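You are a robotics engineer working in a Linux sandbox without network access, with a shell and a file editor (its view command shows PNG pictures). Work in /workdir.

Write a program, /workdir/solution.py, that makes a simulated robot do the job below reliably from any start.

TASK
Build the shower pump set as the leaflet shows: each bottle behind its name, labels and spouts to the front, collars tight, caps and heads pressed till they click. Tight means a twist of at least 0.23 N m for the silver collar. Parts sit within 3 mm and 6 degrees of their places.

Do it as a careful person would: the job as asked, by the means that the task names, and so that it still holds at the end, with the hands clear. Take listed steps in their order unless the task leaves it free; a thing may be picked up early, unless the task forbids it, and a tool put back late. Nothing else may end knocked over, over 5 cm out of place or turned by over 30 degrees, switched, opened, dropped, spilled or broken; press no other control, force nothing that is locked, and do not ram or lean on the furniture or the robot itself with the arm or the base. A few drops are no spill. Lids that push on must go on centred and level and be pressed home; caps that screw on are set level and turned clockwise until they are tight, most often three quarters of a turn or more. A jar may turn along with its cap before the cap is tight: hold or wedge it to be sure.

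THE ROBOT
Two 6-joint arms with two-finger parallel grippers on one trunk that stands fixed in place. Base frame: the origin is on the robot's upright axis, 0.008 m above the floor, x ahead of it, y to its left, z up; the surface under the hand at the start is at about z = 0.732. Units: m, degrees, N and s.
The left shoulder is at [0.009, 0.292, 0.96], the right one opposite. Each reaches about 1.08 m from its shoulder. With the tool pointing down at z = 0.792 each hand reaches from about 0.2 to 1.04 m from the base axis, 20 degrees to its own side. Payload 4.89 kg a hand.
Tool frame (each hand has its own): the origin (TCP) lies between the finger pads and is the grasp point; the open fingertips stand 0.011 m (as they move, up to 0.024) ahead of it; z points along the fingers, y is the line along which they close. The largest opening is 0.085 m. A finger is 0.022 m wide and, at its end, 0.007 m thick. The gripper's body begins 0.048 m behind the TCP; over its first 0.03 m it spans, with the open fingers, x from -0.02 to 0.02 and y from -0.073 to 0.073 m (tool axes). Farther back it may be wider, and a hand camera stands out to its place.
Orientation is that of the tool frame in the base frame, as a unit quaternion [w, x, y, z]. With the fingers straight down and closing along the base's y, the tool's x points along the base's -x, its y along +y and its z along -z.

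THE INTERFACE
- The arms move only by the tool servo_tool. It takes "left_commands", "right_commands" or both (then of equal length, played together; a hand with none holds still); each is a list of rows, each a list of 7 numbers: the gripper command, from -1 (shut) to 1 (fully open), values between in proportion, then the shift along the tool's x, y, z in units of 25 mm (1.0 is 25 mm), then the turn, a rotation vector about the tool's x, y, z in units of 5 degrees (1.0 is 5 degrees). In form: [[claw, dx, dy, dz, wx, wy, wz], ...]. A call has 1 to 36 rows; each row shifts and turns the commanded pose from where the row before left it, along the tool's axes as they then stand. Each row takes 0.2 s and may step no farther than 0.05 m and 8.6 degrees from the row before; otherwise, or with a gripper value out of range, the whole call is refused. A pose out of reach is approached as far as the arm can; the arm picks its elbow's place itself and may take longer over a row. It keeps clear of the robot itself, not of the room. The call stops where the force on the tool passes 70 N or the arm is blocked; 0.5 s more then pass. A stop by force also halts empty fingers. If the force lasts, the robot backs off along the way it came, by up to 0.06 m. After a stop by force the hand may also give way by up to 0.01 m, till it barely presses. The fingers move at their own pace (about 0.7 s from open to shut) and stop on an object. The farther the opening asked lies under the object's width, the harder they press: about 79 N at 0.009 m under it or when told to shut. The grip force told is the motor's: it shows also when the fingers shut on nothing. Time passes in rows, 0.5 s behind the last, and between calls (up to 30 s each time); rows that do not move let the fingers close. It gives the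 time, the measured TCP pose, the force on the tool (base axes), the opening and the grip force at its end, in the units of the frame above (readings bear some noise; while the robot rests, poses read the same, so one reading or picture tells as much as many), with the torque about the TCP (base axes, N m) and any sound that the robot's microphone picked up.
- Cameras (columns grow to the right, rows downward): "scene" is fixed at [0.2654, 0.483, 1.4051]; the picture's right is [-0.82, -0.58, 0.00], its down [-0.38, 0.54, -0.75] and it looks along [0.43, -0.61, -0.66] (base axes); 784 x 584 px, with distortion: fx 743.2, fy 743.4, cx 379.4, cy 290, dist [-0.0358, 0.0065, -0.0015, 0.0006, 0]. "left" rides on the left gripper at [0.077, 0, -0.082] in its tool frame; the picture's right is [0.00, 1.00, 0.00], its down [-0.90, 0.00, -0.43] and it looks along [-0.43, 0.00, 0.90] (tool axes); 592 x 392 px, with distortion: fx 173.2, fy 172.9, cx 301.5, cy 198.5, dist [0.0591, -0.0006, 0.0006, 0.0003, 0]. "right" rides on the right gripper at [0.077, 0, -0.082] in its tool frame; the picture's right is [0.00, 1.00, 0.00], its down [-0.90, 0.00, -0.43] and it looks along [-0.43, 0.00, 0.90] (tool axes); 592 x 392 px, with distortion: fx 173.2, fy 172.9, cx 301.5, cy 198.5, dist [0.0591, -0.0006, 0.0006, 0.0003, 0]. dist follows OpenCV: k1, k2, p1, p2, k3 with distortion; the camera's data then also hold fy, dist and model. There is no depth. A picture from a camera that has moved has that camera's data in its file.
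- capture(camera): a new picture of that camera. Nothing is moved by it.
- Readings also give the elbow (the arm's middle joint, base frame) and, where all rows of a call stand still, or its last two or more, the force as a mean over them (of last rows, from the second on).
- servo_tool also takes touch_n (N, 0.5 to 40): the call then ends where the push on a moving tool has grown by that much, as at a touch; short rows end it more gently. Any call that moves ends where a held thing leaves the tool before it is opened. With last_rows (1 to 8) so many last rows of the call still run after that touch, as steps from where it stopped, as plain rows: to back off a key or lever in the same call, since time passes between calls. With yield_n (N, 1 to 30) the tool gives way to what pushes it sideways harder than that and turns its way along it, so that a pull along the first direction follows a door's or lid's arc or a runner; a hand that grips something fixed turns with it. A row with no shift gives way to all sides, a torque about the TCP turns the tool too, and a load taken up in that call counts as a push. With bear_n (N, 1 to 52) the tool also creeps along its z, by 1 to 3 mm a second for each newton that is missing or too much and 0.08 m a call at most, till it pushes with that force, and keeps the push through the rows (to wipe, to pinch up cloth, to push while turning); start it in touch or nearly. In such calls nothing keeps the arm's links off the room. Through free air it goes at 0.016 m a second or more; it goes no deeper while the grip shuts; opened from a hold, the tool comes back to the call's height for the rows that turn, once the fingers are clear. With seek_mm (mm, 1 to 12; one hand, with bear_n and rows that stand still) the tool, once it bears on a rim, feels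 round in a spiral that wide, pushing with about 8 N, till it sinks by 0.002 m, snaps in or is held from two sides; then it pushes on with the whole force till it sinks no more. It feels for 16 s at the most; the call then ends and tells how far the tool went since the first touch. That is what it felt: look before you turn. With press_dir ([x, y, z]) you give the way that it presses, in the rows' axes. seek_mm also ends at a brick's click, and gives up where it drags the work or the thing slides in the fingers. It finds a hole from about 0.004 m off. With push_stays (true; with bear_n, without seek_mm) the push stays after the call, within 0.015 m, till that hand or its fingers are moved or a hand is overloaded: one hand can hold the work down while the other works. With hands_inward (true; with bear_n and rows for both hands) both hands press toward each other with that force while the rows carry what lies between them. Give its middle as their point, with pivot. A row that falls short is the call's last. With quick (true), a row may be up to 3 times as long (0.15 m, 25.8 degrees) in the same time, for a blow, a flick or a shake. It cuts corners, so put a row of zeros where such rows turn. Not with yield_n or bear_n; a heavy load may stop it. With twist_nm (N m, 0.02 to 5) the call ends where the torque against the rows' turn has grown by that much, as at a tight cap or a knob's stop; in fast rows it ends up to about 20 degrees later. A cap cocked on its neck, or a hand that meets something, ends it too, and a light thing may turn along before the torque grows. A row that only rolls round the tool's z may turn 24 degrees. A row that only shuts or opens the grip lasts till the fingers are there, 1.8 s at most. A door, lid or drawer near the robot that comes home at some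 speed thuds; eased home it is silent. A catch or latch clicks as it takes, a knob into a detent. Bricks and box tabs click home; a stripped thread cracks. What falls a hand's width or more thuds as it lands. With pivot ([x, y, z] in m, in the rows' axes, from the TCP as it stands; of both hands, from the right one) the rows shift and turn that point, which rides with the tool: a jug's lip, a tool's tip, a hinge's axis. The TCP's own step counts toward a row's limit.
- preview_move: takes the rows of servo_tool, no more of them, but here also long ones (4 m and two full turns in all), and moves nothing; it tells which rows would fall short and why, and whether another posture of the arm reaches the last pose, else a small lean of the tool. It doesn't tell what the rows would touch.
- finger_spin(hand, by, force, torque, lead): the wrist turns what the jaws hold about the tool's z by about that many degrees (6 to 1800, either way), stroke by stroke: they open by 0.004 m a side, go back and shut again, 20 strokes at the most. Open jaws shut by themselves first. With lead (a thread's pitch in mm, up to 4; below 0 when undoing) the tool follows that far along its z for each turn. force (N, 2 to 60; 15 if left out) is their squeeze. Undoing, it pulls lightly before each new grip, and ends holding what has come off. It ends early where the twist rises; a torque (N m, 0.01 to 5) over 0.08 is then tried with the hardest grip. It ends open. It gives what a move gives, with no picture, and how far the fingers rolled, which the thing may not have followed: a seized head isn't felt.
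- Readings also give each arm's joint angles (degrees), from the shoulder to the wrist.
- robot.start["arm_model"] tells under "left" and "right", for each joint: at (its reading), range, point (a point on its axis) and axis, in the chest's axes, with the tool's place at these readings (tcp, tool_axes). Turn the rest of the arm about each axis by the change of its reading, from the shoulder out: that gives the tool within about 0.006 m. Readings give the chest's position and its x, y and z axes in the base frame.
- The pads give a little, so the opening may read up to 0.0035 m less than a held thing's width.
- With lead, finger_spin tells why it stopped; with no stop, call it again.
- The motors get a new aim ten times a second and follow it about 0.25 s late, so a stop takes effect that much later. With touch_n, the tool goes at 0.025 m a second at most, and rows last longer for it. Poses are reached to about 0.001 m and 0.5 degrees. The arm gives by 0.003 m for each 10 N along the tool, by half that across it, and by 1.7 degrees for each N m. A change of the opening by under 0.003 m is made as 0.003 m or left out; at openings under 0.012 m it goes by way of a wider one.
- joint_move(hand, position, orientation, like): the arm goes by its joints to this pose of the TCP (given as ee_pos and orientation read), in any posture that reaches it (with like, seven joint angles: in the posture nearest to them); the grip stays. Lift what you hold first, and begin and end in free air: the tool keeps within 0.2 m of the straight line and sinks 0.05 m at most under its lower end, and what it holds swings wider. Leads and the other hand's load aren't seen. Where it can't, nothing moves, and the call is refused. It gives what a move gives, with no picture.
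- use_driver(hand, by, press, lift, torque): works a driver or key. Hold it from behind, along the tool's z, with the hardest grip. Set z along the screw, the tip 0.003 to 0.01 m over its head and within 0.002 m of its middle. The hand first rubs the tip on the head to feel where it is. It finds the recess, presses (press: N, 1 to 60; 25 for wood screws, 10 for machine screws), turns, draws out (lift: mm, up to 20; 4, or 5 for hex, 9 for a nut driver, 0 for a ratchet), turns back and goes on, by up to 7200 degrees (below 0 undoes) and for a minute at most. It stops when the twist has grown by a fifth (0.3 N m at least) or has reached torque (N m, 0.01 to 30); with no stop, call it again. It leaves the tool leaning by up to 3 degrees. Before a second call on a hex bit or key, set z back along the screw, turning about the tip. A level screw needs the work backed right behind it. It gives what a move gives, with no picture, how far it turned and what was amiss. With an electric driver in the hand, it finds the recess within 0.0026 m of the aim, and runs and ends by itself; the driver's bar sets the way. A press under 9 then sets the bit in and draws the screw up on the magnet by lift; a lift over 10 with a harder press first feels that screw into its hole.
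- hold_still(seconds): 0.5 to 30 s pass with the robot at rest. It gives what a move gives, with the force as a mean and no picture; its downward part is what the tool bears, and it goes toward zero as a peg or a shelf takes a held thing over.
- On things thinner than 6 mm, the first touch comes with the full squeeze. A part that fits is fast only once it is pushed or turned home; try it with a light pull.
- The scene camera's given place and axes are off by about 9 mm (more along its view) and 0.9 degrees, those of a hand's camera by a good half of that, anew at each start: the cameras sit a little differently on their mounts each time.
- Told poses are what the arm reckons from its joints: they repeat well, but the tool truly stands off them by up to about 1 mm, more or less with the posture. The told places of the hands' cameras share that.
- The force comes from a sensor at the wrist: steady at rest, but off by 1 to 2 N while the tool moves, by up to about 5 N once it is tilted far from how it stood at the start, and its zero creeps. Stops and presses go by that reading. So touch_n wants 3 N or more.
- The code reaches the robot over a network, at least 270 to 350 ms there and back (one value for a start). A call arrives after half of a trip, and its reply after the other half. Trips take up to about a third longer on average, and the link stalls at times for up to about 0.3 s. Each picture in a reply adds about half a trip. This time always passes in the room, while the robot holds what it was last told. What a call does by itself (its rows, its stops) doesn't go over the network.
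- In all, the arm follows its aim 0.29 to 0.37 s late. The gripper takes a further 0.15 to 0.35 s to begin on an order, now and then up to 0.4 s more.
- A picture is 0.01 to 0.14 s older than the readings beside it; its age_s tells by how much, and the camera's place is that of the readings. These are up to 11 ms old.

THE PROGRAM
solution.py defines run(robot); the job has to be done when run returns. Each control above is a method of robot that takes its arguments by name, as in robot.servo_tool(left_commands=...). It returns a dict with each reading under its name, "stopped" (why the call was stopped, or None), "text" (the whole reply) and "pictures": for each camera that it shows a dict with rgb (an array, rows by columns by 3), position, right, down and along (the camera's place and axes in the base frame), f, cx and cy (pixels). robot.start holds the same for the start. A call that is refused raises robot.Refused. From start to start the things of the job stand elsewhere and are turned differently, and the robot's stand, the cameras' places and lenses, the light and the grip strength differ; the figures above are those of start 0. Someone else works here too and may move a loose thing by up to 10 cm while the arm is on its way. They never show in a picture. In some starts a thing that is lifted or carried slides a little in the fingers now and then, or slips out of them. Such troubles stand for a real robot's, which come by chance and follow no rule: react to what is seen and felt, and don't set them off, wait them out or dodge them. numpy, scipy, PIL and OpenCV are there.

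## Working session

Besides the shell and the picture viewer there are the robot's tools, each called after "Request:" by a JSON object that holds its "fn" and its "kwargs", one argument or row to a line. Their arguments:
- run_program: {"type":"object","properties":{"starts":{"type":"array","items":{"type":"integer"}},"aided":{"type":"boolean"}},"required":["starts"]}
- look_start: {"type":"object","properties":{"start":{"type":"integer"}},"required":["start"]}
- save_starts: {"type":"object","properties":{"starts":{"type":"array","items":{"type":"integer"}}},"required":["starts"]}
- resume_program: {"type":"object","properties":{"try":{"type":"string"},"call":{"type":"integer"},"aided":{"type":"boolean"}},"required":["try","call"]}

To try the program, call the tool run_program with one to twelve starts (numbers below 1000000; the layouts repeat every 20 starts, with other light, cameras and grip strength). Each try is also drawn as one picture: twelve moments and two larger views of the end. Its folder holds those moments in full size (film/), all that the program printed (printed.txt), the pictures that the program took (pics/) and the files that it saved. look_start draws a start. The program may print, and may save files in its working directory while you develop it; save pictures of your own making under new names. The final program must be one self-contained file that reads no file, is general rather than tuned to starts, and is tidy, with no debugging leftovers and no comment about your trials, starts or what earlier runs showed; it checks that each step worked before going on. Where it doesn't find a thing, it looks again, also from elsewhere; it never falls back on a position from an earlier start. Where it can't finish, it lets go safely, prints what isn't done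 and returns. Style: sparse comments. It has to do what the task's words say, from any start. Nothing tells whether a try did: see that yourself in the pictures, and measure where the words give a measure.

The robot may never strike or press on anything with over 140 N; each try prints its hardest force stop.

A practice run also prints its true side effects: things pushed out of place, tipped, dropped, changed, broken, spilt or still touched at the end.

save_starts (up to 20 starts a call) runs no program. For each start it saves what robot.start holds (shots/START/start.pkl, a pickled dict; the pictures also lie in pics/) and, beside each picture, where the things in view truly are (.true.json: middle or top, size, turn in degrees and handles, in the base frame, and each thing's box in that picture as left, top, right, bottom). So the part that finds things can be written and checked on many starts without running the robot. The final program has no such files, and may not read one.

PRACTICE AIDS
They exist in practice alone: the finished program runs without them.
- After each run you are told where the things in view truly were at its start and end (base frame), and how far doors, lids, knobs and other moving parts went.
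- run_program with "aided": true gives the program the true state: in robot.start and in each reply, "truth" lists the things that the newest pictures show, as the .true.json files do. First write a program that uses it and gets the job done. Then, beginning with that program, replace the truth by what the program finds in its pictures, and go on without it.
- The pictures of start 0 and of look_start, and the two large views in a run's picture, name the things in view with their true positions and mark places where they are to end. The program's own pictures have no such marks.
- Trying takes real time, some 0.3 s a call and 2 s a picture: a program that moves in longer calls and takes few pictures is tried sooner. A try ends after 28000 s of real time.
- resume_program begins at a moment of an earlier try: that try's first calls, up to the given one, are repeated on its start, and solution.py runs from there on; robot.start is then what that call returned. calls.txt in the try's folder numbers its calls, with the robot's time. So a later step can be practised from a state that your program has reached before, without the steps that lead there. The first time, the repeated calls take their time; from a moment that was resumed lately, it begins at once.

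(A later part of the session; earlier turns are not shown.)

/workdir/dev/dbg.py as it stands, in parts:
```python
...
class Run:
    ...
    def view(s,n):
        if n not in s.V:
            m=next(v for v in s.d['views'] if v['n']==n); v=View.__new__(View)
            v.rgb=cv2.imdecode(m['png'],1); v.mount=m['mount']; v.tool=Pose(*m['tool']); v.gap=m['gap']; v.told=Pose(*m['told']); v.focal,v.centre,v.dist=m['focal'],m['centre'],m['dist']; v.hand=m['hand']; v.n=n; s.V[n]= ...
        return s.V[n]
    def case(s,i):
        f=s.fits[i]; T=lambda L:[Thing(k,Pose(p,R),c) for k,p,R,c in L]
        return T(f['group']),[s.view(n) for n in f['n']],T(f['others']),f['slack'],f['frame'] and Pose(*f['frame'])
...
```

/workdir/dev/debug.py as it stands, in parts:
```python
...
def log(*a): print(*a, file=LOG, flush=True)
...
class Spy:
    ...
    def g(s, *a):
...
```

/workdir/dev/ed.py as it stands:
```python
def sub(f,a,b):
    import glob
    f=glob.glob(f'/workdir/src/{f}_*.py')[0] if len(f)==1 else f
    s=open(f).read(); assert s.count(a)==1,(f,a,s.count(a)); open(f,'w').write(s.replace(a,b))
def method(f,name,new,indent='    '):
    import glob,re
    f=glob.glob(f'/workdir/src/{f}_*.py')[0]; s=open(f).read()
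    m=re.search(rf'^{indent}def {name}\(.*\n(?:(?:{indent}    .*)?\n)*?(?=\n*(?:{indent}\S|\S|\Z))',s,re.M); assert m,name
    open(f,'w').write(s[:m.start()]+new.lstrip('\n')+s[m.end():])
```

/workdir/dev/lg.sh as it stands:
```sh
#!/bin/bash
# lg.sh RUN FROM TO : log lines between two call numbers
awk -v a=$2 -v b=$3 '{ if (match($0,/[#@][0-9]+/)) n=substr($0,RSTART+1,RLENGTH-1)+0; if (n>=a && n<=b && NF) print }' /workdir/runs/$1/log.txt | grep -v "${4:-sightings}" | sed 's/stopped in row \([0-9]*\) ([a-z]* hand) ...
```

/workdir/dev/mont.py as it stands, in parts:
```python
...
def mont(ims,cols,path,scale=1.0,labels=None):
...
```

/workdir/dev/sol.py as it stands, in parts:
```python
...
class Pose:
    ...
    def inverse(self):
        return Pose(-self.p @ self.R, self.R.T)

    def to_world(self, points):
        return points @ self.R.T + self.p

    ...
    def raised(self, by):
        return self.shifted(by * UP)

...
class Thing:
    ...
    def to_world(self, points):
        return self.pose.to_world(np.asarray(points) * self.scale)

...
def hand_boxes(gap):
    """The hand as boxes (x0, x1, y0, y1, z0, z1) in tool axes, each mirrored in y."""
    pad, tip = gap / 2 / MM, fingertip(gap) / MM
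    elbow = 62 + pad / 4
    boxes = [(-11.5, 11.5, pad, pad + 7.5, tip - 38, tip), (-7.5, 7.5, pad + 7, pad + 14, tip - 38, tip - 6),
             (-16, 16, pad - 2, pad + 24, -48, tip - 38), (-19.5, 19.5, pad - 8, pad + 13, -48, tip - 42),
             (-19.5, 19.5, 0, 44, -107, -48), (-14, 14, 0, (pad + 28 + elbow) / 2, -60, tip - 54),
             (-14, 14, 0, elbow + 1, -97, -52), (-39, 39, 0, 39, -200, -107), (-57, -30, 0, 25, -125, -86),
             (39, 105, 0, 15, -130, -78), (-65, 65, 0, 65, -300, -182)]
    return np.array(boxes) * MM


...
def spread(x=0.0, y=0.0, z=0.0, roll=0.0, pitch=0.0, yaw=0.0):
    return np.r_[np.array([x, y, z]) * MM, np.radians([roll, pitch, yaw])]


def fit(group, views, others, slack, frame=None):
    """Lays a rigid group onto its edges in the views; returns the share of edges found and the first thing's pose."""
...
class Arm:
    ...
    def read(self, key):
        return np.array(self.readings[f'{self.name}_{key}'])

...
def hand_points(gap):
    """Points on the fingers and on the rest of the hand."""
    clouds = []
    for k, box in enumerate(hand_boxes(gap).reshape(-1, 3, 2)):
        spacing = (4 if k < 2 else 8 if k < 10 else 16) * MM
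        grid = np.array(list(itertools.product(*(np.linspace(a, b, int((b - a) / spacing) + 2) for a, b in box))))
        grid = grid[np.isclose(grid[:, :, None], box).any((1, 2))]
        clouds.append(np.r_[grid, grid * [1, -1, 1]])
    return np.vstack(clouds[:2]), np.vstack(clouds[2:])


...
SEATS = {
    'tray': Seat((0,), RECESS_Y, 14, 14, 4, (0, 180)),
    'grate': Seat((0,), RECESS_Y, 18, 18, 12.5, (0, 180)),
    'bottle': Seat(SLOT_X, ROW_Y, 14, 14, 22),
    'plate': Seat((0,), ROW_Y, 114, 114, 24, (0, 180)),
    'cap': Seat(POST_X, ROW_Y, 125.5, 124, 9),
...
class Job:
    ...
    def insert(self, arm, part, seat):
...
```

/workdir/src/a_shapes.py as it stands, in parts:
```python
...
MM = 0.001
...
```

```bash
cd /workdir && X="align\|sight\|landings\|park"; dev/lg.sh 022_start50 132 136 "$X" | cut -c1-130; grep "LOCATE" runs/022_start50/log.txt | head -8; dev/lg.sh 022_start50 168 184 "$X" | cut -c1-140; echo ...;  dev/lg.sh 022_start50 208 213 "$X" | cut -c1-140; dev/lg.sh 022_start50 228 233 "$X" | cut -c1-140
```

```text
#132 t279 l feel n8 g33 -> 881.2 289.7 877.3 y-18.2 F 0.5 0.6 0.7 T 0.02 gap 33.7/0  
fit67 @133 track bottle 0.52 d -0.0 0.4 0.0 r 0.0 0.0 1.8
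#134 t281 l grip n1 g18 -> 881.1 289.7 877.4 y-18.2 F 0.7 0.5 0.7 T 0.01 gap 23.6/33  
insert @134 left bottle 880.7 289.8 749.2 y74 t0 [-61.1 33.5 13.8 y180 t0]
#135 t284 l travel n22 g18 -> 881.2 288.9 1001.8 y-18.2 F 0.5 0.3 0.2 T -0.01 gap 18.7/0 STOP5 held thing left the tool; the comma
TROUBLE ('bottle', 0) the part slipped out
locate @135 bottle 881.3 289.0 873.6 y74 t0
#136 t288 l travel n15 g60 -> 881.4 288.9 988.7 y-79.9 F 0.7 0.4 0.4 T 0.01 gap 60.5/0  
  LOCATE bottle 0.76 tilt 90 at [902. 322. 773.] views [143, 145, 147]
  LOCATE bottle 0.78 tilt 90 at [555. 296. 773.] views [169, 171, 173]
  LOCATE bottle 0.74 tilt 90 at [650. 396. 773.] views [221, 223, 225]
  LOCATE bottle 0.75 tilt 90 at [439. 369. 773.] views [240, 242, 244]
  LOCATE bottle 0.80 tilt 90 at [455. 372. 773.] views [269, 271, 273]
#168 t379 l travel n29 g60 -> 499.7 270.0 928.4 y-80.0 F 0.2 0.0 0.5 T 0.0 gap 60.5/0  
#170 t384 l travel n17 g60 -> 500.4 270.2 929.9 y0.0 F 0.6 0.1 0.3 T 0.0 gap 60.5/0  
#172 t389 l travel n17 g60 -> 500.2 269.9 928.6 y79.7 F 1.0 0.1 0.1 T 0.01 gap 60.5/0  
LOCATE bottle 0.78 tilt 90 at [555. 296. 773.] views [169, 171, 173]
right @173 bottle 555.2 296.4 772.6 y-64 t90
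pick @173 right bottle 555.2 296.4 772.6 y-64 t90 [0.0 14.7 77.3 y90 t125]
#175 t404 r travel n35 g59 -> 485.9 262.8 917.9 y-154.3 F -1.3 -0.9 -0.6 T -0.01 gap 58.3/0  
fit76 @176 track bottle 0.83 d 0.7 0.8 0.0 r 0.0 -0.0 -0.3
#177 t408 r go n12 g59 -> 484.9 261.9 837.3 y-154.3 F -0.9 -0.7 -0.3 T 0.0 gap 58.3/0  
#178 t411 r feel n11 g59 -> 485.3 262.1 787.9 y-154.3 F -0.9 -0.7 0.0 T -0.01 gap 58.3/0  
fit77 @179 track bottle 0.80 d 1.1 -0.5 0.0 r 0.0 -0.0 0.5
#180 t414 r grip n1 g42 -> 485.2 262.1 787.9 y-154.3 F -0.7 -0.3 0.7 T -0.04 gap 47.2/39  
set_down @180 right [500.0 330.0 749.2 y71 t0]
#181 t421 r travel n36 g42 -> 485.2 317.0 919.0 y24.2 F 0.2 -2.3 -1.1 T 0.24 gap 47.2/40  
TROUBLE ('bottle', 0) a pose was out of reach
set_down @181 right [553.7 295.4 772.6 y-64 t90]
#182 t429 r travel n36 g42 -> 485.1 261.8 857.1 y-154.5 F -0.9 -0.9 -0.3 T 0.02 gap 47.2/39  
#183 t431 r travel n7 g42 -> 485.4 261.9 809.1 y-154.5 F -0.9 -1.1 -0.5 T 0.02 gap 47.2/39  
fit78 @184 held_at bottle 0.90 d -0.8 0.0 -0.2 r -0.0 -1.0 -0.2
fit79 @184 held_at bottle 0.91 d -1.3 0.0 -0.3 r -0.0 -1.8 -0.2
...
#208 t496 r feel n11 g59 -> 483.4 262.6 787.7 y-153.7 F -0.8 -0.6 -0.3 T 0.0 gap 57.2/0  
fit85 @209 track bottle 0.83 d 1.1 -0.1 0.0 r 0.0 -0.0 0.4
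#210 t498 r grip n1 g42 -> 483.3 262.6 787.7 y-153.7 F -0.9 -0.4 -0.3 T -0.02 gap 47.2/40  
set_down @210 right [500.0 330.0 749.2 y71 t0]
#211 t506 r travel n36 g42 -> 485.7 318.2 919.4 y21.0 F 0.3 -1.9 -1.0 T 0.17 gap 47.2/40  
TROUBLE ('bottle', 0) a pose was out of reach
set_down @211 right [552.1 295.8 772.6 y-63 t90]
#212 t510 r travel n36 g42 -> 484.5 278.0 919.6 y161.6 F -0.6 -0.5 -0.8 T 0.01 gap 41.9/0 STOP20 held thing left the tool; the comm thud
locate @212 bottle 558.2 261.5 900.9 y-108 t87
#228 t564 l go n11 g59 -> 663.5 472.3 837.5 y80.0 F 0.8 0.8 1.0 T -0.06 gap 60.5/0  
#229 t567 l feel n11 g59 -> 663.6 472.3 788.3 y79.9 F 0.7 0.3 0.8 T -0.06 gap 60.5/0  
fit87 @230 track bottle 0.80 d 0.5 0.2 0.0 r -0.0 0.0 -0.4
#231 t569 l grip n1 g42 -> 663.5 472.3 788.5 y79.9 F 0.9 0.3 0.9 T -0.07 gap 47.2/39  
set_down @231 left [500.0 270.0 749.2 y170 t0]
#232 t574 l travel n34 g42 -> 563.2 342.7 919.1 y80.3 F 0.5 0.1 0.7 T 0.03 gap 41.9/0 STOP16 held thing left the tool; the comma thud
TROUBLE ('bottle', 0) the part slipped out
locate @232 bottle 557.5 310.8 847.6 y170 t36
#233 t581 l travel n30 g60 -> 564.1 345.7 989.9 y-80.0 F 0.2 -0.2 0.7 T 0.0 gap 59.9/0  
```

```bash
cd /workdir; X="align\|sightings\|landings\|park"; grep -n "== install.*head\|OFF head" runs/022_start51/log.txt; dev/lg.sh 022_start51 385 400 "$X" | cut -c1-130
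```

```text
576:== install @349 head 0
609:  OFF head 0.4 0.0 -0.0 0.1
611:== install @367 head 1
650:  OFF head -0.2 -1.8 0.0 0.4
664:== install @401 head 2
696:  OFF head 0.7 0.3 0.0 -0.0
#385 t944 l push n3 g13 -> 699.9 30.8 948.2 y5.0 F -3.0 1.1 29.7 T -0.02 gap 21.9/68  
#386 t946 l push n3 g13 -> 699.9 31.0 948.0 y5.0 F -3.4 1.5 36.9 T -0.02 gap 21.9/69  
#387 t947 l push n3 g13 -> 699.8 30.5 934.8 y5.0 F -0.8 0.7 22.9 T 0.01 gap 21.6/62  
#388 t948 l push n2 g13 -> 699.4 30.7 934.9 y5.0 F 0.4 0.2 10.9 T 0.0 gap 21.6/62  
PUSH head 22 False
release @388 left
#389 t951 l grip n1 g30 -> 699.3 30.7 935.0 y5.0 F -0.7 -0.1 0.4 T 0.0 gap 29.9/0  
#390 t952 l go n3 g30 -> 699.4 31.5 966.0 y5.0 F -0.9 0.4 0.0 T -0.03 gap 29.9/0  
inspect @390 left head 699.9 30.6 907.1 y-87 t0 [0.0 34.0 173.2 y-0 t0]
fit286 @391 sight stand 0.62 d -0.8 0.5 0.2 r -0.2 -0.2 -0.0
fit287 @391 sight pump 0.48 d 0.7 0.3 0.0 r 0.0 -0.0 0.0
fit288 @391 inspect head 0.44 d -2.3 0.1 -1.0 r 0.0 0.0 0.2
OFF head -0.2 -1.8 0.0 0.4
press @391 left head 697.6 30.4 919.0 y-86 t0
#392 t955 l grip n1 g0 -> 699.3 31.5 965.8 y5.0 F -0.7 -0.1 -0.1 T -0.04 gap 0.0/67  
#393 t957 l travel n8 g0 -> 697.1 30.2 982.4 y5.0 F -1.2 0.2 0.7 T -0.01 gap 0.0/67  
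#397 t964 l feel n11 g0 -> 698.5 30.1 960.7 y5.0 F -0.6 0.2 0.0 T 0.0 gap 0.0/68 STOP11 touch
#398 t966 l push n3 g0 -> 697.9 30.0 960.4 y5.0 F -0.8 0.3 5.7 T 0.0 gap 0.0/75  
#399 t967 l push n3 g0 -> 697.9 30.4 956.8 y5.0 F -1.4 -0.1 8.0 T 0.0 gap 0.0/74  snap
#400 t969 l push n2 g0 -> 697.9 30.1 956.8 y4.9 F -1.0 0.7 4.6 T 0.01 gap 0.0/75  
PUSH head 8 True
```

```bash
cd /workdir && X="align\|sightings\|landings\|park"; dev/lg.sh 022_start51 360 365 "$X\|fit" | cut -c1-110;  dev/lg.sh 022_start51 372 384 "$X" | cut -c1-110; grep -h "PUSH" runs/022_start*/log.txt | awk '{printf "%s%s%s ", substr($2,1,1),$3,($4=="True"?"":"!")}'
```

```text
#362 t900 l feel n7 g13 -> 696.5 91.6 945.7 y3.3 F -0.9 0.1 4.3 T -0.01 gap 21.9/66  
#363 t902 l push n3 g13 -> 696.4 92.1 941.3 y3.2 F -0.6 -1.2 5.8 T 0.0 gap 21.9/66  snap
#364 t903 l push n2 g13 -> 696.4 91.9 941.3 y3.3 F -0.8 -0.8 4.6 T 0.0 gap 21.9/66  
PUSH head 2 True
release @364 left
#365 t905 l grip n1 g30 -> 696.3 91.9 941.4 y3.3 F -0.7 -0.4 0.3 T 0.0 gap 29.6/0  
fit276 @372 track head 0.67 d -0.2 0.3 0.0 r 0.0 0.0 0.1
#373 t923 l grip n1 g13 -> 544.7 -122.2 773.4 y23.7 F -0.5 0.4 0.6 T 0.0 gap 21.9/69  
insert @373 left head 544.6 -122.2 745.6 y-66 t0 [0.0 34.0 173.2 y-0 t0]
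#374 t929 l travel n20 g13 -> 699.4 30.5 968.7 y3.6 F -1.2 -0.1 0.2 T -0.01 gap 21.9/69  
fit277 @375 track stand 0.63 d 0.0 0.6 -0.0 r -0.0 -0.0 -0.1
fit278 @375 held_at head 0.75 d 0.4 0.0 0.0 r -0.0 -0.0 -1.5
fit279 @375 held_at head 0.75 d 0.5 -0.1 -0.1 r 0.0 -0.4 -1.8
fit280 @375 sight stand 0.63 d -0.5 0.4 0.3 r -0.1 -0.2 0.0
fit281 @375 sight pump 0.57 d 0.7 -0.3 0.0 r 0.0 -0.0 0.0
#376 t931 l go n2 g13 -> 699.2 31.6 960.5 y4.6 F -0.7 -0.3 0.7 T 0.0 gap 21.9/69  
fit282 @377 held_at head 0.75 d 0.1 -0.2 -0.1 r 0.0 -0.1 -0.2
fit283 @377 held_at head 0.76 d 0.5 -0.2 -0.6 r 0.0 -0.8 -0.3
fit284 @377 sight stand 0.62 d -0.4 0.3 -0.0 r -0.2 -0.2 0.0
fit285 @377 sight pump 0.55 d 0.6 -0.4 0.0 r 0.0 -0.0 0.0
#381 t938 l feel n6 g13 -> 699.3 31.5 948.4 y5.0 F -1.1 0.0 1.0 T 0.0 gap 21.9/68 STOP6 touch
#382 t939 l push n3 g13 -> 699.1 31.3 948.3 y4.9 F -0.8 0.5 7.5 T 0.0 gap 21.9/69  
#383 t941 l push n3 g13 -> 699.4 30.9 948.4 y4.9 F -1.3 0.9 14.9 T 0.0 gap 21.9/68  
#384 t942 l push n3 g13 -> 699.8 30.9 948.3 y5.0 F -2.3 0.5 21.8 T -0.01 gap 21.9/68  
c31! c40 c36! c35 h5 h5 h7 c46 c51 h12 h16 h10 c13 c15 h14 h12 h22 c14 c20 h2 h22! h8 h7 c18 c24 h19 h26 h26 c28 c39 h6 h7 h4 c18 c16 h9 h20 h10 c36 c36 h21 h25 h20 
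```

```bash
cd /workdir && for s in 44 49 50; do dev/lg.sh 022_start$s 20 185 | awk '/^== install/ && !/tray/ {exit} /feel.*touch|grip n1/ {printf "%s%s:%s ", $1,($4=="grip"?"G":""), $10} END{print ""}'; done
cat > /tmp/v1.py <<'EOF'
import sys; sys.path.insert(0,'dev')
from dbg import *
ims=[];L=[]
for s,ns in ((44,(24,31)),(49,(24,30)),(50,(25,31))):
    R=Run(f'022_start{s}')
    for n in ns: ims.append(cv2.resize(np.clip(R.view(n).rgb[60:360,230:370]*1.8,0,255).astype('uint8'),None,fx=2,fy=2,interpolation=cv2.INTER_CUBIC)); L.append(f'{s} {n}')
mont(ims,6,'pics/m.png',labels=L)
EOF
python /tmp/v1.py
```

```text
#25G:764.9 #35:788.4 #41:783.9 #46:783.4 #50:787.8 #56:783.3 #62:788.3 #68:785.6 #74:785.7 #79:787.9 #86:768.0 #87G:768.1 #94G:765.7 #102:780.6 #103G:780.6 
#25G:773.0 #34:794.6 #41:794.3 #46:794.5 #52:794.2 #58:794.1 #64:794.4 #71:793.9 #76:791.6 #82:794.0 #88:780.0 #89G:780.0 #96G:772.9 #103:790.4 #107:790.4 #114:790.5 #118:790.3 #122:788.2 #128:790.2 #135:790.2 #141:790.3 #146:790.0 #169G:773.2 #180:790.7 #181G:791.2 
#26G:779.5 #32:802.9 #36:802.6 #40:802.5 #44:802.9 #50:797.9 #56:802.4 #61:800.3 #66:802.3 #72:802.5 #78:783.7 #79G:783.7 #86G:779.4 #93:793.2 #94G:793.0 
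```

View /workdir/pics/m.png

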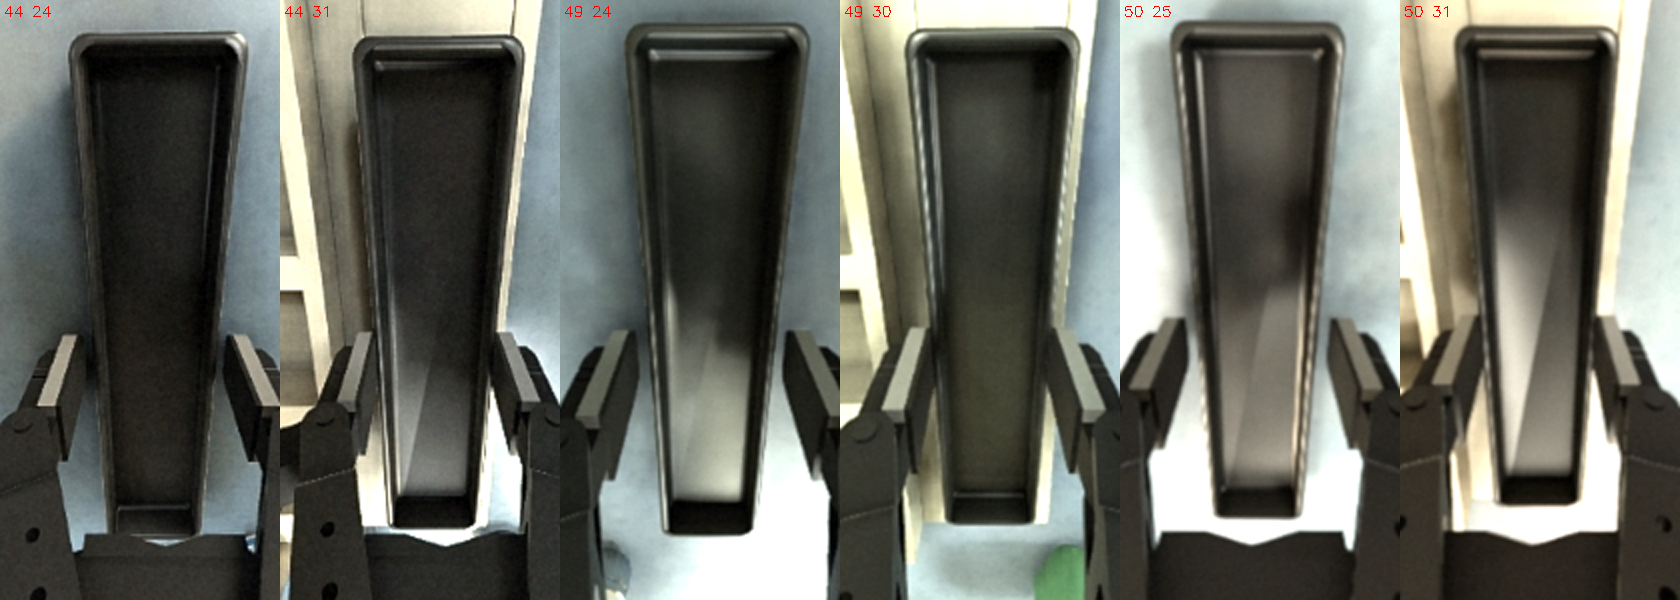

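```bash
cd /workdir && cat > /tmp/e5.py <<'EOF'
import sys; sys.path.insert(0,'dev')
from ed import *
sub('a','''             (-19.5, 19.5, 0, 44, -107, -48), (-14, 14, 0, (pad + 28 + elbow) / 2, -60, tip - 54),
             (-14, 14, 0, elbow + 1, -97, -52), (-39, 39, 0, 39, -200, -107), (-57, -30, 0, 25, -125, -86),
             (39, 105, 0, 15, -130, -78), (-65, 65, 0, 65, -300, -182)]''','''             (-10, 10, 0, 44, -107, -48), (-14, 14, 15, (pad + 28 + elbow) / 2, -60, tip - 54),
             (-14, 14, 15, elbow + 1, -97, -52), (-19.5, 19.5, 0, 44, -107, -48), (-39, 39, 0, 39, -200, -107),
             (-57, -30, 0, 25, -125, -86), (39, 105, 0, 15, -130, -78), (-65, 65, 0, 65, -300, -182)]''')
sub('d','8 if k < 10 else','8 if k < 11 else')
EOF
python /tmp/e5.py; cat > dev/t_held.py <<'EOF'
from dbg import *
import os
def one(name):
    R=Run(name); out=[]; last=None
    for i,f in enumerate(R.fits):
        if f['who']=='track' and f['group'][0][0]!='stand': last=f['group'][0][0]
        if f['who']=='held_at' and last==f['group'][0][0]:
            last=None; g,V,o,sl,fr=R.case(i); p0=g[0].pose; r=[]
            if p0.tilt>5: continue
            for up in (0,.005):
                g[0].pose=p0.raised(up-.002); s,p=fit(g,V,o,spread(.4,.3,3,.3,.5,1*g[0].shows_turn),fr.raised(up-.002))
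                ch=p@p0.inverse(); r+=[s,*((ch.to_world(fr.p)-fr.p)@fr.R*1e3),Rotation.from_matrix(ch.R).as_rotvec(degrees=True)@fr.R[:,1]]
            out.append((name,i,g[0].kind,r))
    return out
if __name__=='__main__':
    import multiprocessing as mp; cv2.setNumThreads(1)
    A=sum(mp.Pool(2).map(one,sorted(os.path.basename(d) for d in glob.glob('runs/019_*')+glob.glob('runs/022_*')),1),[])
    np.set_printoptions(precision=2,suppress=True,linewidth=200); slip=lambda a:a[0][-2:] in('44','49','50','57')
    for k in SEATS:
        r=np.array([a[3] for a in A if a[2]==k and not slip(a)])
        print(k,len(r),'mean',r.mean(0)[:5],'sd',r.std(0)[:5],'z range',r[:,3].min().round(1),r[:,3].max().round(1),'| slid',r[:,8].min().round(1),r[:,8].max().round(1))
    print(' '.join(f'{a[0][-2:]}{a[2][:3]}:{a[3][1]:.1f},{a[3][3]:.1f}' for a in A if slip(a)))
EOF
OMP_NUM_THREADS=1 python dev/t_held.py
```

```text
tray 17 mean [ 0.62  0.22 -0.03  1.13 -0.25] sd [0.05 0.24 0.26 1.1  0.34] z range -1.2 3.8 | slid -1.0 4.0
grate 17 mean [ 0.7  -0.51 -0.06  0.22 -0.23] sd [0.05 0.5  0.2  0.53 0.25] z range -0.6 1.4 | slid -0.6 1.4
bottle 53 mean [ 0.54  0.32  0.03 -0.65  0.08] sd [0.07 0.28 0.2  1.06 0.17] z range -6.1 1.2 | slid -6.0 2.0
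plate 27 mean [ 0.83  0.18 -0.03 -0.46  0.14] sd [0.05 0.28 0.2  0.88 0.11] z range -4.8 0.2 | slid -4.7 0.3
cap 26 mean [ 0.74  0.23  0.01 -0.49 -0.1 ] sd [0.12 0.1  0.11 0.47 0.05] z range -1.5 0.2 | slid -1.3 0.4
pump 39 mean [ 0.42  0.12 -0.05  1.31 -0.06] sd [0.06 0.21 0.19 1.45 0.27] z range -1.8 2.9 | slid -1.2 4.0
collar 39 mean [ 0.62  0.62  0.02 -0.68 -0.09] sd [0.09 0.2  0.16 0.31 0.28] z range -1.4 0.1 | slid -1.3 0.4
head 39 mean [ 0.71  0.28 -0.02 -0.49  0.04] sd [0.07 0.23 0.15 0.43 0.17] z range -1.3 0.5 | slid -1.1 0.6
44tra:0.7,1.7 44gra:-0.7,-0.3 50tra:0.1,0.4 50gra:-0.4,0.1 50bot:0.8,-1.0 50bot:0.3,-1.7 50bot:0.7,-0.9 44tra:0.6,-2.5 44tra:0.3,1.4 44gra:-1.4,-0.1 44bot:0.6,-1.1 44bot:0.7,-1.1 44bot:0.7,-1.3 44pla:0.5,-0.3 44cap:0.2,-1.6 44cap:0.1,0.2 44pum:0.2,-0.4 44pum:0.0,3.8 44pum:0.1,-1.0 44col:0.4,-1.7 44col:0.6,-0.3 44col:0.6,-0.9 44hea:0.4,-1.4 44hea:0.6,-1.4 44hea:0.2,-1.5 49tra:0.5,-1.2 49tra:0.0,3.2 49tra:0.2,-1.9 49gra:-1.5,2.1 49bot:0.3,-0.6 49bot:0.6,-0.9 50tra:0.0,-4.7 50tra:0.0,-0.4 50gra:-0.3,-0.1 50bot:0.8,-0.1 57tra:0.1,2.1 57gra:-0.9,0.1 57bot:0.1,-0.8Traceback (most recent call last):
  File "/tmp/e5.py", line 3, in <module>
    sub('a','''             (-19.5, 19.5, 0, 44, -107, -48), (-14, 14, 0, (pad + 28 + elbow) / 2, -60, tip - 54),
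    ~~~^^^^^^^^^^^^^^^^^^^^^^^^^^^^^^^^^^^^^^^^^^^^^^^^^^^^^^^^^^^^^^^^^^^^^^^^^^^^^^^^^^^^^^^^^^^^^^^^^^^^^^^^^^
                 (-14, 14, 0, elbow + 1, -97, -52), (-39, 39, 0, 39, -200, -107), (-57, -30, 0, 25, -125, -86),
                 ^^^^^^^^^^^^^^^^^^^^^^^^^^^^^^^^^^^^^^^^^^^^^^^^^^^^^^^^^^^^^^^^^^^^^^^^^^^^^^^^^^^^^^^^^^^^^^
                 (39, 105, 0, 15, -130, -78), (-65, 65, 0, 65, -300, -182)]''','''             (-10, 10, 0, 44, -107, -48), (-14, 14, 15, (pad + 28 + elbow) / 2, -60, tip - 54),
                 ^^^^^^^^^^^^^^^^^^^^^^^^^^^^^^^^^^^^^^^^^^^^^^^^^^^^^^^^^^^^^^^^^^^^^^^^^^^^^^^^^^^^^^^^^^^^^^^^^^^^^^^^^^^^^^^^^^^^^^^^^^^^^^^^^^^^^^^^^^^^^^^^^^^^^^^^^^^^^^^^
                 (-14, 14, 15, elbow + 1, -97, -52), (-19.5, 19.5, 0, 44, -107, -48), (-39, 39, 0, 39, -200, -107),
                 ^^^^^^^^^^^^^^^^^^^^^^^^^^^^^^^^^^^^^^^^^^^^^^^^^^^^^^^^^^^^^^^^^^^^^^^^^^^^^^^^^^^^^^^^^^^^^^^^^^
                 (-57, -30, 0, 25, -125, -86), (39, 105, 0, 15, -130, -78), (-65, 65, 0, 65, -300, -182)]''')
                 ^^^^^^^^^^^^^^^^^^^^^^^^^^^^^^^^^^^^^^^^^^^^^^^^^^^^^^^^^^^^^^^^^^^^^^^^^^^^^^^^^^^^^^^^^^^^
  File "/workdir/dev/ed.py", line 4, in sub
    s=open(f).read(); assert s.count(a)==1,(f,a,s.count(a)); open(f,'w').write(s.replace(a,b))
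                             ^^^^^^^^^^^^^
AssertionError: ('/workdir/src/a_shapes.py', '             (-19.5, 19.5, 0, 44, -107, -48), (-14, 14, 0, (pad + 28 + elbow) / 2, -60, tip - 54),\n             (-14, 14, 0, elbow + 1, -97, -52), (-39, 39, 0, 39, -200, -107), (-57, -30, 0, 25, -125, -86),\n             (39, 105, 0, 15, -130, -78), (-65, 65, 0, 65, -300, -182)]', 0)
```

```bash
cd /workdir && cat > /tmp/e5.py <<'EOF'
import sys; sys.path.insert(0,'dev')
from ed import *
s=open('src/a_shapes.py').read(); a=s.index('    boxes = [(-11.5'); b=s.index('    return np.array(boxes) * MM'); print(s[a:b])
open('src/a_shapes.py','w').write(s[:a]+'''    boxes = [(-11.5, 11.5, pad, pad + 7.5, tip - 38, tip), (-7.5, 7.5, pad + 7, pad + 14, tip - 38, tip - 6),
             (-16, 16, pad - 2, pad + 24, -48, tip - 38), (-19.5, 19.5, pad - 8, pad + 13, -48, tip - 42),
             (-11, 11, 0, 44, -107, -48), (-14, 14, 13, (pad + 28 + elbow) / 2, -60, tip - 54),
             (-14, 14, 13, elbow + 1, -97, -52), (-19.5, 19.5, 0, 44, -107, -48), (-39, 39, 0, 39, -200, -107),
             (-57, -30, 0, 25, -125, -86), (39, 105, 0, 15, -130, -78), (-65, 65, 0, 65, -300, -182)]
'''+s[b:])
sub('d','8 if k < 10 else','8 if k < 11 else')
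EOF
python /tmp/e5.py; cat > /tmp/v2.py <<'EOF'
import sys; sys.path.insert(0,'dev')
from dbg import *
ims=[];L=[]
for s,ns in ((44,(31,)),(50,(25,31)),(45,(3,))):
    R=Run(f'022_start{s}')
    for n in ns:
        v=R.view(n); im=np.clip(v.rgb*1.8,0,255).astype('uint8'); im[cv2.Canny((v.open_area*255).astype('uint8'),50,100)>0]=(255,0,0)
        ims.append(cv2.resize(im[190:392,180:420],None,fx=2,fy=2)); L.append(f'{s} {n}')
R=Run('022_start44')
for k in ('pump','bottle'):
    i=[i for i,f in enumerate(R.fits) if f['who']=='held_at' and f['group'][0][0]==k][0]; v=R.case(i)[1][0]
    im=np.clip(v.rgb*1.3,0,255).astype('uint8'); im[cv2.Canny((v.open_area*255).astype('uint8'),50,100)>0]=(255,0,0); ims.append(cv2.resize(im[190:392,180:420],None,fx=2,fy=2)); L.append(k)
mont(ims,3,'pics/m.png',labels=L)
EOF
python /tmp/v2.py
```

```text
Traceback (most recent call last):
  File "/tmp/e5.py", line 3, in <module>
    s=open('src/a_shapes.py').read(); a=s.index('    boxes = [(-11.5'); b=s.index('    return np.array(boxes) * MM'); print(s[a:b])
                                        ~~~~~~~^^^^^^^^^^^^^^^^^^^^^^^
ValueError: substring not found
```

View /workdir/pics/m.png

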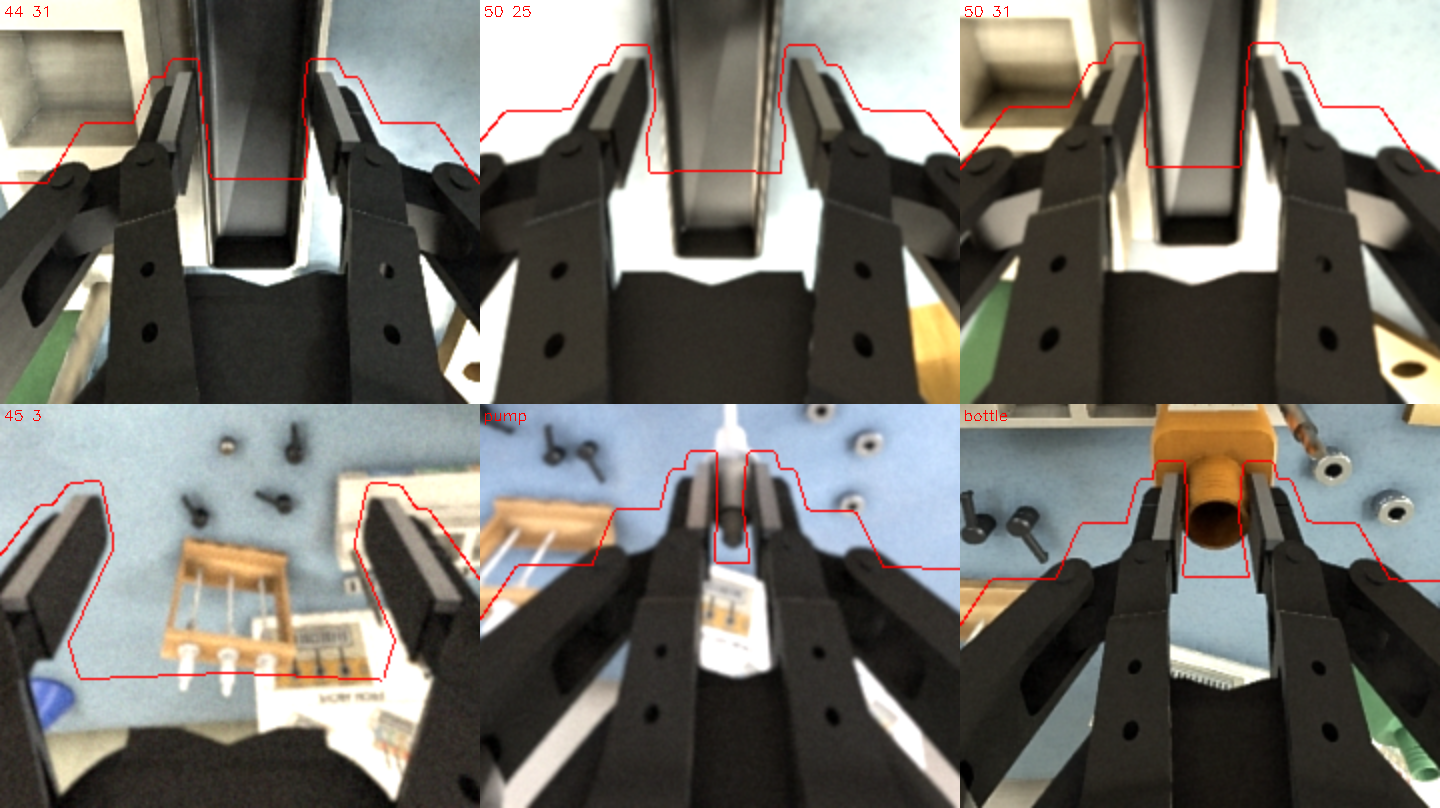

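```bash
cd /workdir && grep -n -A10 "^def hand_boxes" src/*.py | cut -c1-170
```

```text
src/b_vision.py:8:def hand_boxes(gap):
src/b_vision.py-9-    """The hand as boxes (x0, x1, y0, y1, z0, z1) in tool axes, each mirrored in y."""
src/b_vision.py-10-    pad, tip = gap / 2 / MM, fingertip(gap) / MM
src/b_vision.py-11-    elbow = 62 + pad / 4
src/b_vision.py-12-    boxes = [(-11.5, 11.5, pad, pad + 7.5, tip - 38, tip), (-7.5, 7.5, pad + 7, pad + 14, tip - 38, tip - 6),
src/b_vision.py-13-             (-16, 16, pad - 2, pad + 24, -48, tip - 38), (-19.5, 19.5, pad - 8, pad + 13, -48, tip - 42),
src/b_vision.py-14-             (-19.5, 19.5, 0, 44, -107, -48), (-14, 14, 0, (pad + 28 + elbow) / 2, -60, tip - 54),
src/b_vision.py-15-             (-14, 14, 0, elbow + 1, -97, -52), (-39, 39, 0, 39, -200, -107), (-57, -30, 0, 25, -125, -86),
src/b_vision.py-16-             (39, 105, 0, 15, -130, -78), (-65, 65, 0, 65, -300, -182)]
src/b_vision.py-17-    return np.array(boxes) * MM
src/b_vision.py-18-
```

```bash
cd /workdir && cat > /tmp/e5.py <<'EOF'
import sys; sys.path.insert(0,'dev')
from ed import *
s=open('src/b_vision.py').read(); a=s.index('    boxes = [(-11.5'); b=s.index('    return np.array(boxes) * MM')
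open('src/b_vision.py','w').write(s[:a]+'''    boxes = [(-11.5, 11.5, pad, pad + 7.5, tip - 38, tip), (-7.5, 7.5, pad + 7, pad + 14, tip - 38, tip - 6),
             (-16, 16, pad - 2, pad + 24, -48, tip - 38), (-19.5, 19.5, pad - 8, pad + 13, -55, tip - 42),
             (-11, 11, 0, 44, -107, -48), (-14, 14, 20, (pad + 28 + elbow) / 2, -60, tip - 54),
             (-14, 14, 20, elbow + 1, -97, -52), (-19.5, 19.5, 0, 44, -107, -48), (-39, 39, 0, 39, -200, -107),
             (-57, -30, 0, 25, -125, -86), (39, 105, 0, 15, -130, -78), (-65, 65, 0, 65, -300, -182)]
'''+s[b:])
sub('d','8 if k < 10 else','8 if k < 11 else')
EOF
python /tmp/e5.py; cat > dev/t_held.py <<'EOF'
from dbg import *
import os
def one(name):
    R=Run(name); out=[]; last=None
    for i,f in enumerate(R.fits):
        if f['who']=='track' and f['group'][0][0]!='stand': last=f['group'][0][0]; li=i
        if f['who']=='held_at' and last==f['group'][0][0]:
            last=None; g,V,o,sl,fr=R.case(i); p0=g[0].pose; r=[]
            if p0.tilt>5: continue
            for up in (0,.005):
                g[0].pose=p0.raised(up-.002); s,p=fit(g,V,o,spread(.4,.3,3,.3,.5,1*g[0].shows_turn),fr.raised(up-.002))
                ch=p@p0.inverse(); r+=[s,*((ch.to_world(fr.p)-fr.p)@fr.R*1e3),Rotation.from_matrix(ch.R).as_rotvec(degrees=True)@fr.R[:,1]]
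            g,V,o,_,_=R.case(li); q=g[0].pose=Pose(*R.fits[li]['pose']); fr=q@p0.inverse()@fr
            s,p=fit(g,V,o,spread(.4,.3,3,.3,.5,1*g[0].shows_turn),fr); r.append(((p@q.inverse()).to_world(fr.p)-fr.p)[2]*1e3)
            out.append((name,i,g[0].kind,r))
    return out
if __name__=='__main__':
    import multiprocessing as mp; cv2.setNumThreads(1)
    A=sum(mp.Pool(2).map(one,sorted(os.path.basename(d) for d in glob.glob('runs/019_*')+glob.glob('runs/022_*')),1),[])
    np.set_printoptions(precision=2,suppress=True,linewidth=200); slip=lambda a:a[3][3]<-2 or a[3][3]-a[3][10]<-2
    for k in SEATS:
        r=np.array([a[3] for a in A if a[2]==k and not slip(a)])
        print(k,len(r),'mean',r.mean(0)[:5],'sd',r.std(0)[:5],'z range',r[:,3].min().round(1),r[:,3].max().round(1),'| slid',r[:,8].min().round(1),r[:,8].max().round(1),'| diff',(r[:,3]-r[:,10]).mean().round(1),(r[:,3]-r[:,10]).std().round(2))
    print(' '.join(f'{a[0][1:3]}_{a[0][-2:]}{a[2][:3]}{a[1]}:{a[3][1]:.1f},{a[3][3]:.1f},{a[3][10]:.1f}' for a in A if slip(a)))
EOF
OMP_NUM_THREADS=1 python dev/t_held.py
```

```text
tray 21 mean [0.62 0.23 0.07 0.87 0.04] sd [0.06 0.24 0.25 0.75 0.33] z range -0.5 2.7 | slid -0.4 3.1 | diff 0.1 1.14
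grate 23 mean [ 0.69 -0.6  -0.02  0.24 -0.25] sd [0.05 0.51 0.21 0.62 0.24] z range -0.6 2.1 | slid -0.6 2.0 | diff 0.1 0.28
bottle 61 mean [ 0.54  0.4   0.01 -0.58  0.09] sd [0.07 0.34 0.23 0.68 0.18] z range -1.9 1.2 | slid -1.8 2.0 | diff 0.2 0.8
plate 27 mean [ 0.83  0.17 -0.04 -0.27  0.11] sd [0.04 0.27 0.19 0.3  0.11] z range -0.8 0.3 | slid -0.8 0.3 | diff -0.1 0.17
cap 28 mean [ 0.73  0.22  0.01 -0.51 -0.1 ] sd [0.14 0.1  0.11 0.52 0.05] z range -1.6 0.2 | slid -1.4 0.5 | diff -0.4 0.57
pump 39 mean [ 0.42  0.12 -0.06  1.41 -0.04] sd [0.06 0.21 0.18 1.49 0.26] z range -1.8 3.8 | slid -1.2 4.0 | diff 0.9 1.46
collar 42 mean [ 0.63  0.61  0.03 -0.7  -0.09] sd [0.09 0.19 0.16 0.35 0.27] z range -1.7 0.1 | slid -1.6 0.4 | diff 0.3 0.46
head 42 mean [ 0.71  0.29 -0.01 -0.55  0.03] sd [0.07 0.23 0.17 0.48 0.17] z range -1.5 0.5 | slid -1.4 0.6 | diff -0.1 0.44
19_47bot72:0.1,-2.6,-2.1 19_48pla139:0.7,-4.9,-0.3 19_48pum210:0.0,0.1,2.6 22_44tra7:0.6,-2.4,-1.5 22_44pum243:0.1,-1.0,2.3 22_49tra3:0.4,-3.2,0.9 22_49tra71:-0.4,-4.1,0.7 22_50tra3:0.1,-5.1,1.5 22_50tra38:0.0,-0.3,1.8 22_51pum187:0.3,-0.5,1.7 22_55tra7:0.2,-1.2,1.6 22_55bot51:0.0,-6.1,-0.2
```

```bash
cd /workdir && grep -rhi "felt\|feel.*round\|spiral\|two sides\|drag" runs/00*/printed.txt runs/00*/log.txt runs/01[0-4]*/printed.txt runs/01[0-4]*/log.txt 2>/dev/null | cut -c1-330 | head -20; grep -c seek runs/00*/calls.txt runs/01[0-4]*/calls.txt | tr '\n' ' '; grep -h "install.*tray\|install.*grate" -A60 runs/022_start45/log.txt | grep "feel.*touch\|OFF" | cut -c1-100 | head
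```

```text
  seek t 369.6 p [0.7324, -0.0717, 0.8768] F [-0.4, 1.7, 1.2] T [-0.48, 0.0, 0.01] gap 0.0104 21.9 | the left tool went since the first touch: [0.007, -0.0006, -0.0151] / stops so far: 11, the hardest at 143 N / stopped in row 2 (left hand): it sank and bears again, or is held from two sides; the commanded pose is now the measur
  seek t 412.5 p [0.7075, -0.2869, 0.8841] F [0.8, 0.1, 0.3] T [-0.12, -0.03, 0.02] gap 0.0187 60.3 | the right tool went since the first touch: [0.0027, 0.0044, -0.0111] / heard: snap / stops so far: 11, the hardest at 143 N / stopped in row 2 (right hand): it sank and bears again, or is held from two sides; the commanded pose 
  seek t 61.2 p [0.6474, -0.1717, 0.7822] F [-0.7, -0.3, 1.4] T [0.08, 0.0, 0.07] gap 0.014 38.3 | the right tool went since the first touch: [0.0004, 0.0001, -0.0128] / stopped in row 2 (right hand): it sank and bears again, or is held from two sides; the commanded pose is now the measured one
  seek t 301.6 p [0.5421, -0.2951, 0.8841] F [0.1, -0.7, 1.1] T [0.18, -0.09, 0.03] gap 0.0187 60.9 | the right tool went since the first touch: [-0.0003, 0.0002, -0.0008] / heard: snap / stopped in row 2 (right hand): it sank and bears again, or is held from two sides; the commanded pose is now the measured one
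runs/002_start0/calls.txt:0 runs/003_start0/calls.txt:0 runs/004_start0/calls.txt:0 runs/005_start0/calls.txt:0 runs/006_start0/calls.txt:0 runs/007_start0/calls.txt:0 runs/008_start0/calls.txt:0 runs/009_start0/calls.txt:0 runs/010_start0/calls.txt:0 runs/011_start0/calls.txt:0 runs/012_start0/calls.txt:0 runs/013_start0/calls.txt:0 runs/014_start0/calls.txt:0    #23 t74 l feel n6 g50 touch_n=5 -> 537.5 40.1 764.7 y34.7 F -0.5 -0.1 -0.1 T 0.02 gap 50.5/0  
   #29 t88 l feel n4 g37 touch_n=5 -> 708.4 -2.9 793.9 y94.8 F -0.4 0.2 -0.8 T 0.03 gap 40.8/25  
   #33 t93 l feel n7 g37 touch_n=5 -> 707.7 -3.2 778.7 y95.2 F -0.3 0.0 -0.4 T 0.02 gap 40.8/26 stop
  OFF tray 0.5 0.1 0.0 0.0
   #41 t116 l feel n7 g23 touch_n=5 -> 858.1 -9.4 768.4 y-165.5 F 0.0 0.2 -0.7 T 0.01 gap 22.7/0  
   #52 t140 l feel n10 g8 touch_n=5 -> 712.5 -3.8 786.1 y5.1 F 0.7 -0.5 0.5 T -0.01 gap 13.5/50 stop
  OFF grate 0.7 0.6 0.0 0.2
   #59 t159 l feel n8 g17 touch_n=5 -> 747.4 -0.7 783.1 y-85.2 F 0.4 -0.1 -0.5 T 0.03 gap 16.8/0  
   #65 t169 l feel n2 g0 touch_n=5 -> 700.7 6.0 790.6 y-85.1 F 0.1 -0.4 -15.8 T 0.01 gap 6.7/90  
   #66 t171 l feel n6 g0 touch_n=5 -> 701.1 5.9 783.2 y-85.1 F -0.7 0.6 -13.9 T 0.02 gap 6.7/89 stop
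```

```bash
cd /workdir && cat > dev/tries.py <<'EOF'
# insertion attempts per part
import sys,glob,re
for d in sorted(glob.glob(f'/workdir/runs/{sys.argv[1]}*')):
    out=[]
    for b in open(d+'/log.txt').read().split('\n insert ')[1:]:
        k=b.split()[2]; b=re.split(r'\n (?:release|tighten) |\nTROUBLE',b)[0]
        n=len(re.findall(r'sight stand',b))-1; out.append(k[:2]+str(n) if n!=1 else '.')
    print(d[-6:],' '.join(out))
EOF
python dev/tries.py 022; X="align\|sightings\|landings\|park"; grep -A22 "^table" runs/022_start53/log.txt | grep "cap\|stand"; dev/lg.sh 022_start53 140 160 "$X" | grep -v "^#.* go \|held_at\|sight" | cut -c1-120 | tail -14
```

```text
tart44 tr9 . . . . . . . . . . . . . . . . .
tart45 . . . . . . . . . . . . . . . . .
tart46 . . . . . . . . . . . . . . . . .
tart49 tr9 tr9 . gr-1 . . bo-1
tart50 tr9 . . bo-1
tart51 . . . . . . . . . . . . . . . . .
tart52 . . . . . . . . . . . . . . . . he9
tart53 . . . . . .
tart54 . . . bo2 . . . . . . . . . . . . .
tart55 tr4 . bo8 . . . . . . . . . . . . . .
tart56 . . . . . . . . . . . . . . . . .
tart57 tr2 gr2 .
  stand 747.0 -137.4 737.2 -84 
  cap 765.1 266.5 737.2 1 
  cap 635.7 -491.1 737.2 0 
pick @142 left cap 765.1 266.5 737.2 y1 t0 [0.0 0.0 28.2 y180 t180]
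#143 t341 l travel n20 g27 -> 765.0 265.3 907.2 y0.5 F -0.1 -0.5 -0.4 T 0.02 gap 28.2/0  
fit109 @144 track cap 0.30 d -0.6 1.7 -0.0 r 0.0 0.0 -0.0
locate @144 cap 765.1 266.5 737.2 y1 t0
#145 t346 l travel n19 g60 -> 764.8 265.8 977.0 y-79.9 F -0.7 0.1 -0.6 T 0.0 gap 60.2/0  
#147 t351 l travel n17 g60 -> 765.2 267.4 976.8 y0.1 F -0.1 -0.5 -0.1 T 0.01 gap 60.2/0  
#149 t356 l travel n17 g60 -> 765.2 266.2 977.6 y80.0 F 0.1 -0.4 -0.6 T 0.01 gap 60.2/0  
#151 t366 l travel n36 g60 -> 628.6 70.7 848.4 y-80.1 F 0.0 0.1 0.8 T 0.02 gap 60.2/0  
#152 t368 l travel n5 g60 -> 629.4 70.9 816.8 y-80.1 F -0.2 -0.2 0.3 T 0.02 gap 60.2/0  
#154 t373 l travel n18 g60 -> 627.0 71.0 817.0 y0.2 F 0.0 -0.5 -0.7 T 0.01 gap 60.2/0  
#156 t378 l travel n17 g60 -> 627.2 70.9 817.9 y79.9 F 0.4 -0.5 -0.2 T 0.0 gap 60.2/0  
LOCATE cap 0.15 tilt 0 at [630.  69. 737.] views [153, 155, 157]
#158 t387 l travel n36 g60 -> 716.4 69.4 862.7 y-79.9 F 0.0 0.0 -0.3 T 0.02 gap 60.2/0  
#159 t389 l travel n7 g60 -> 715.7 69.1 817.6 y-79.9 F 0.1 0.0 -0.4 T 0.02 gap 60.2/0  
```

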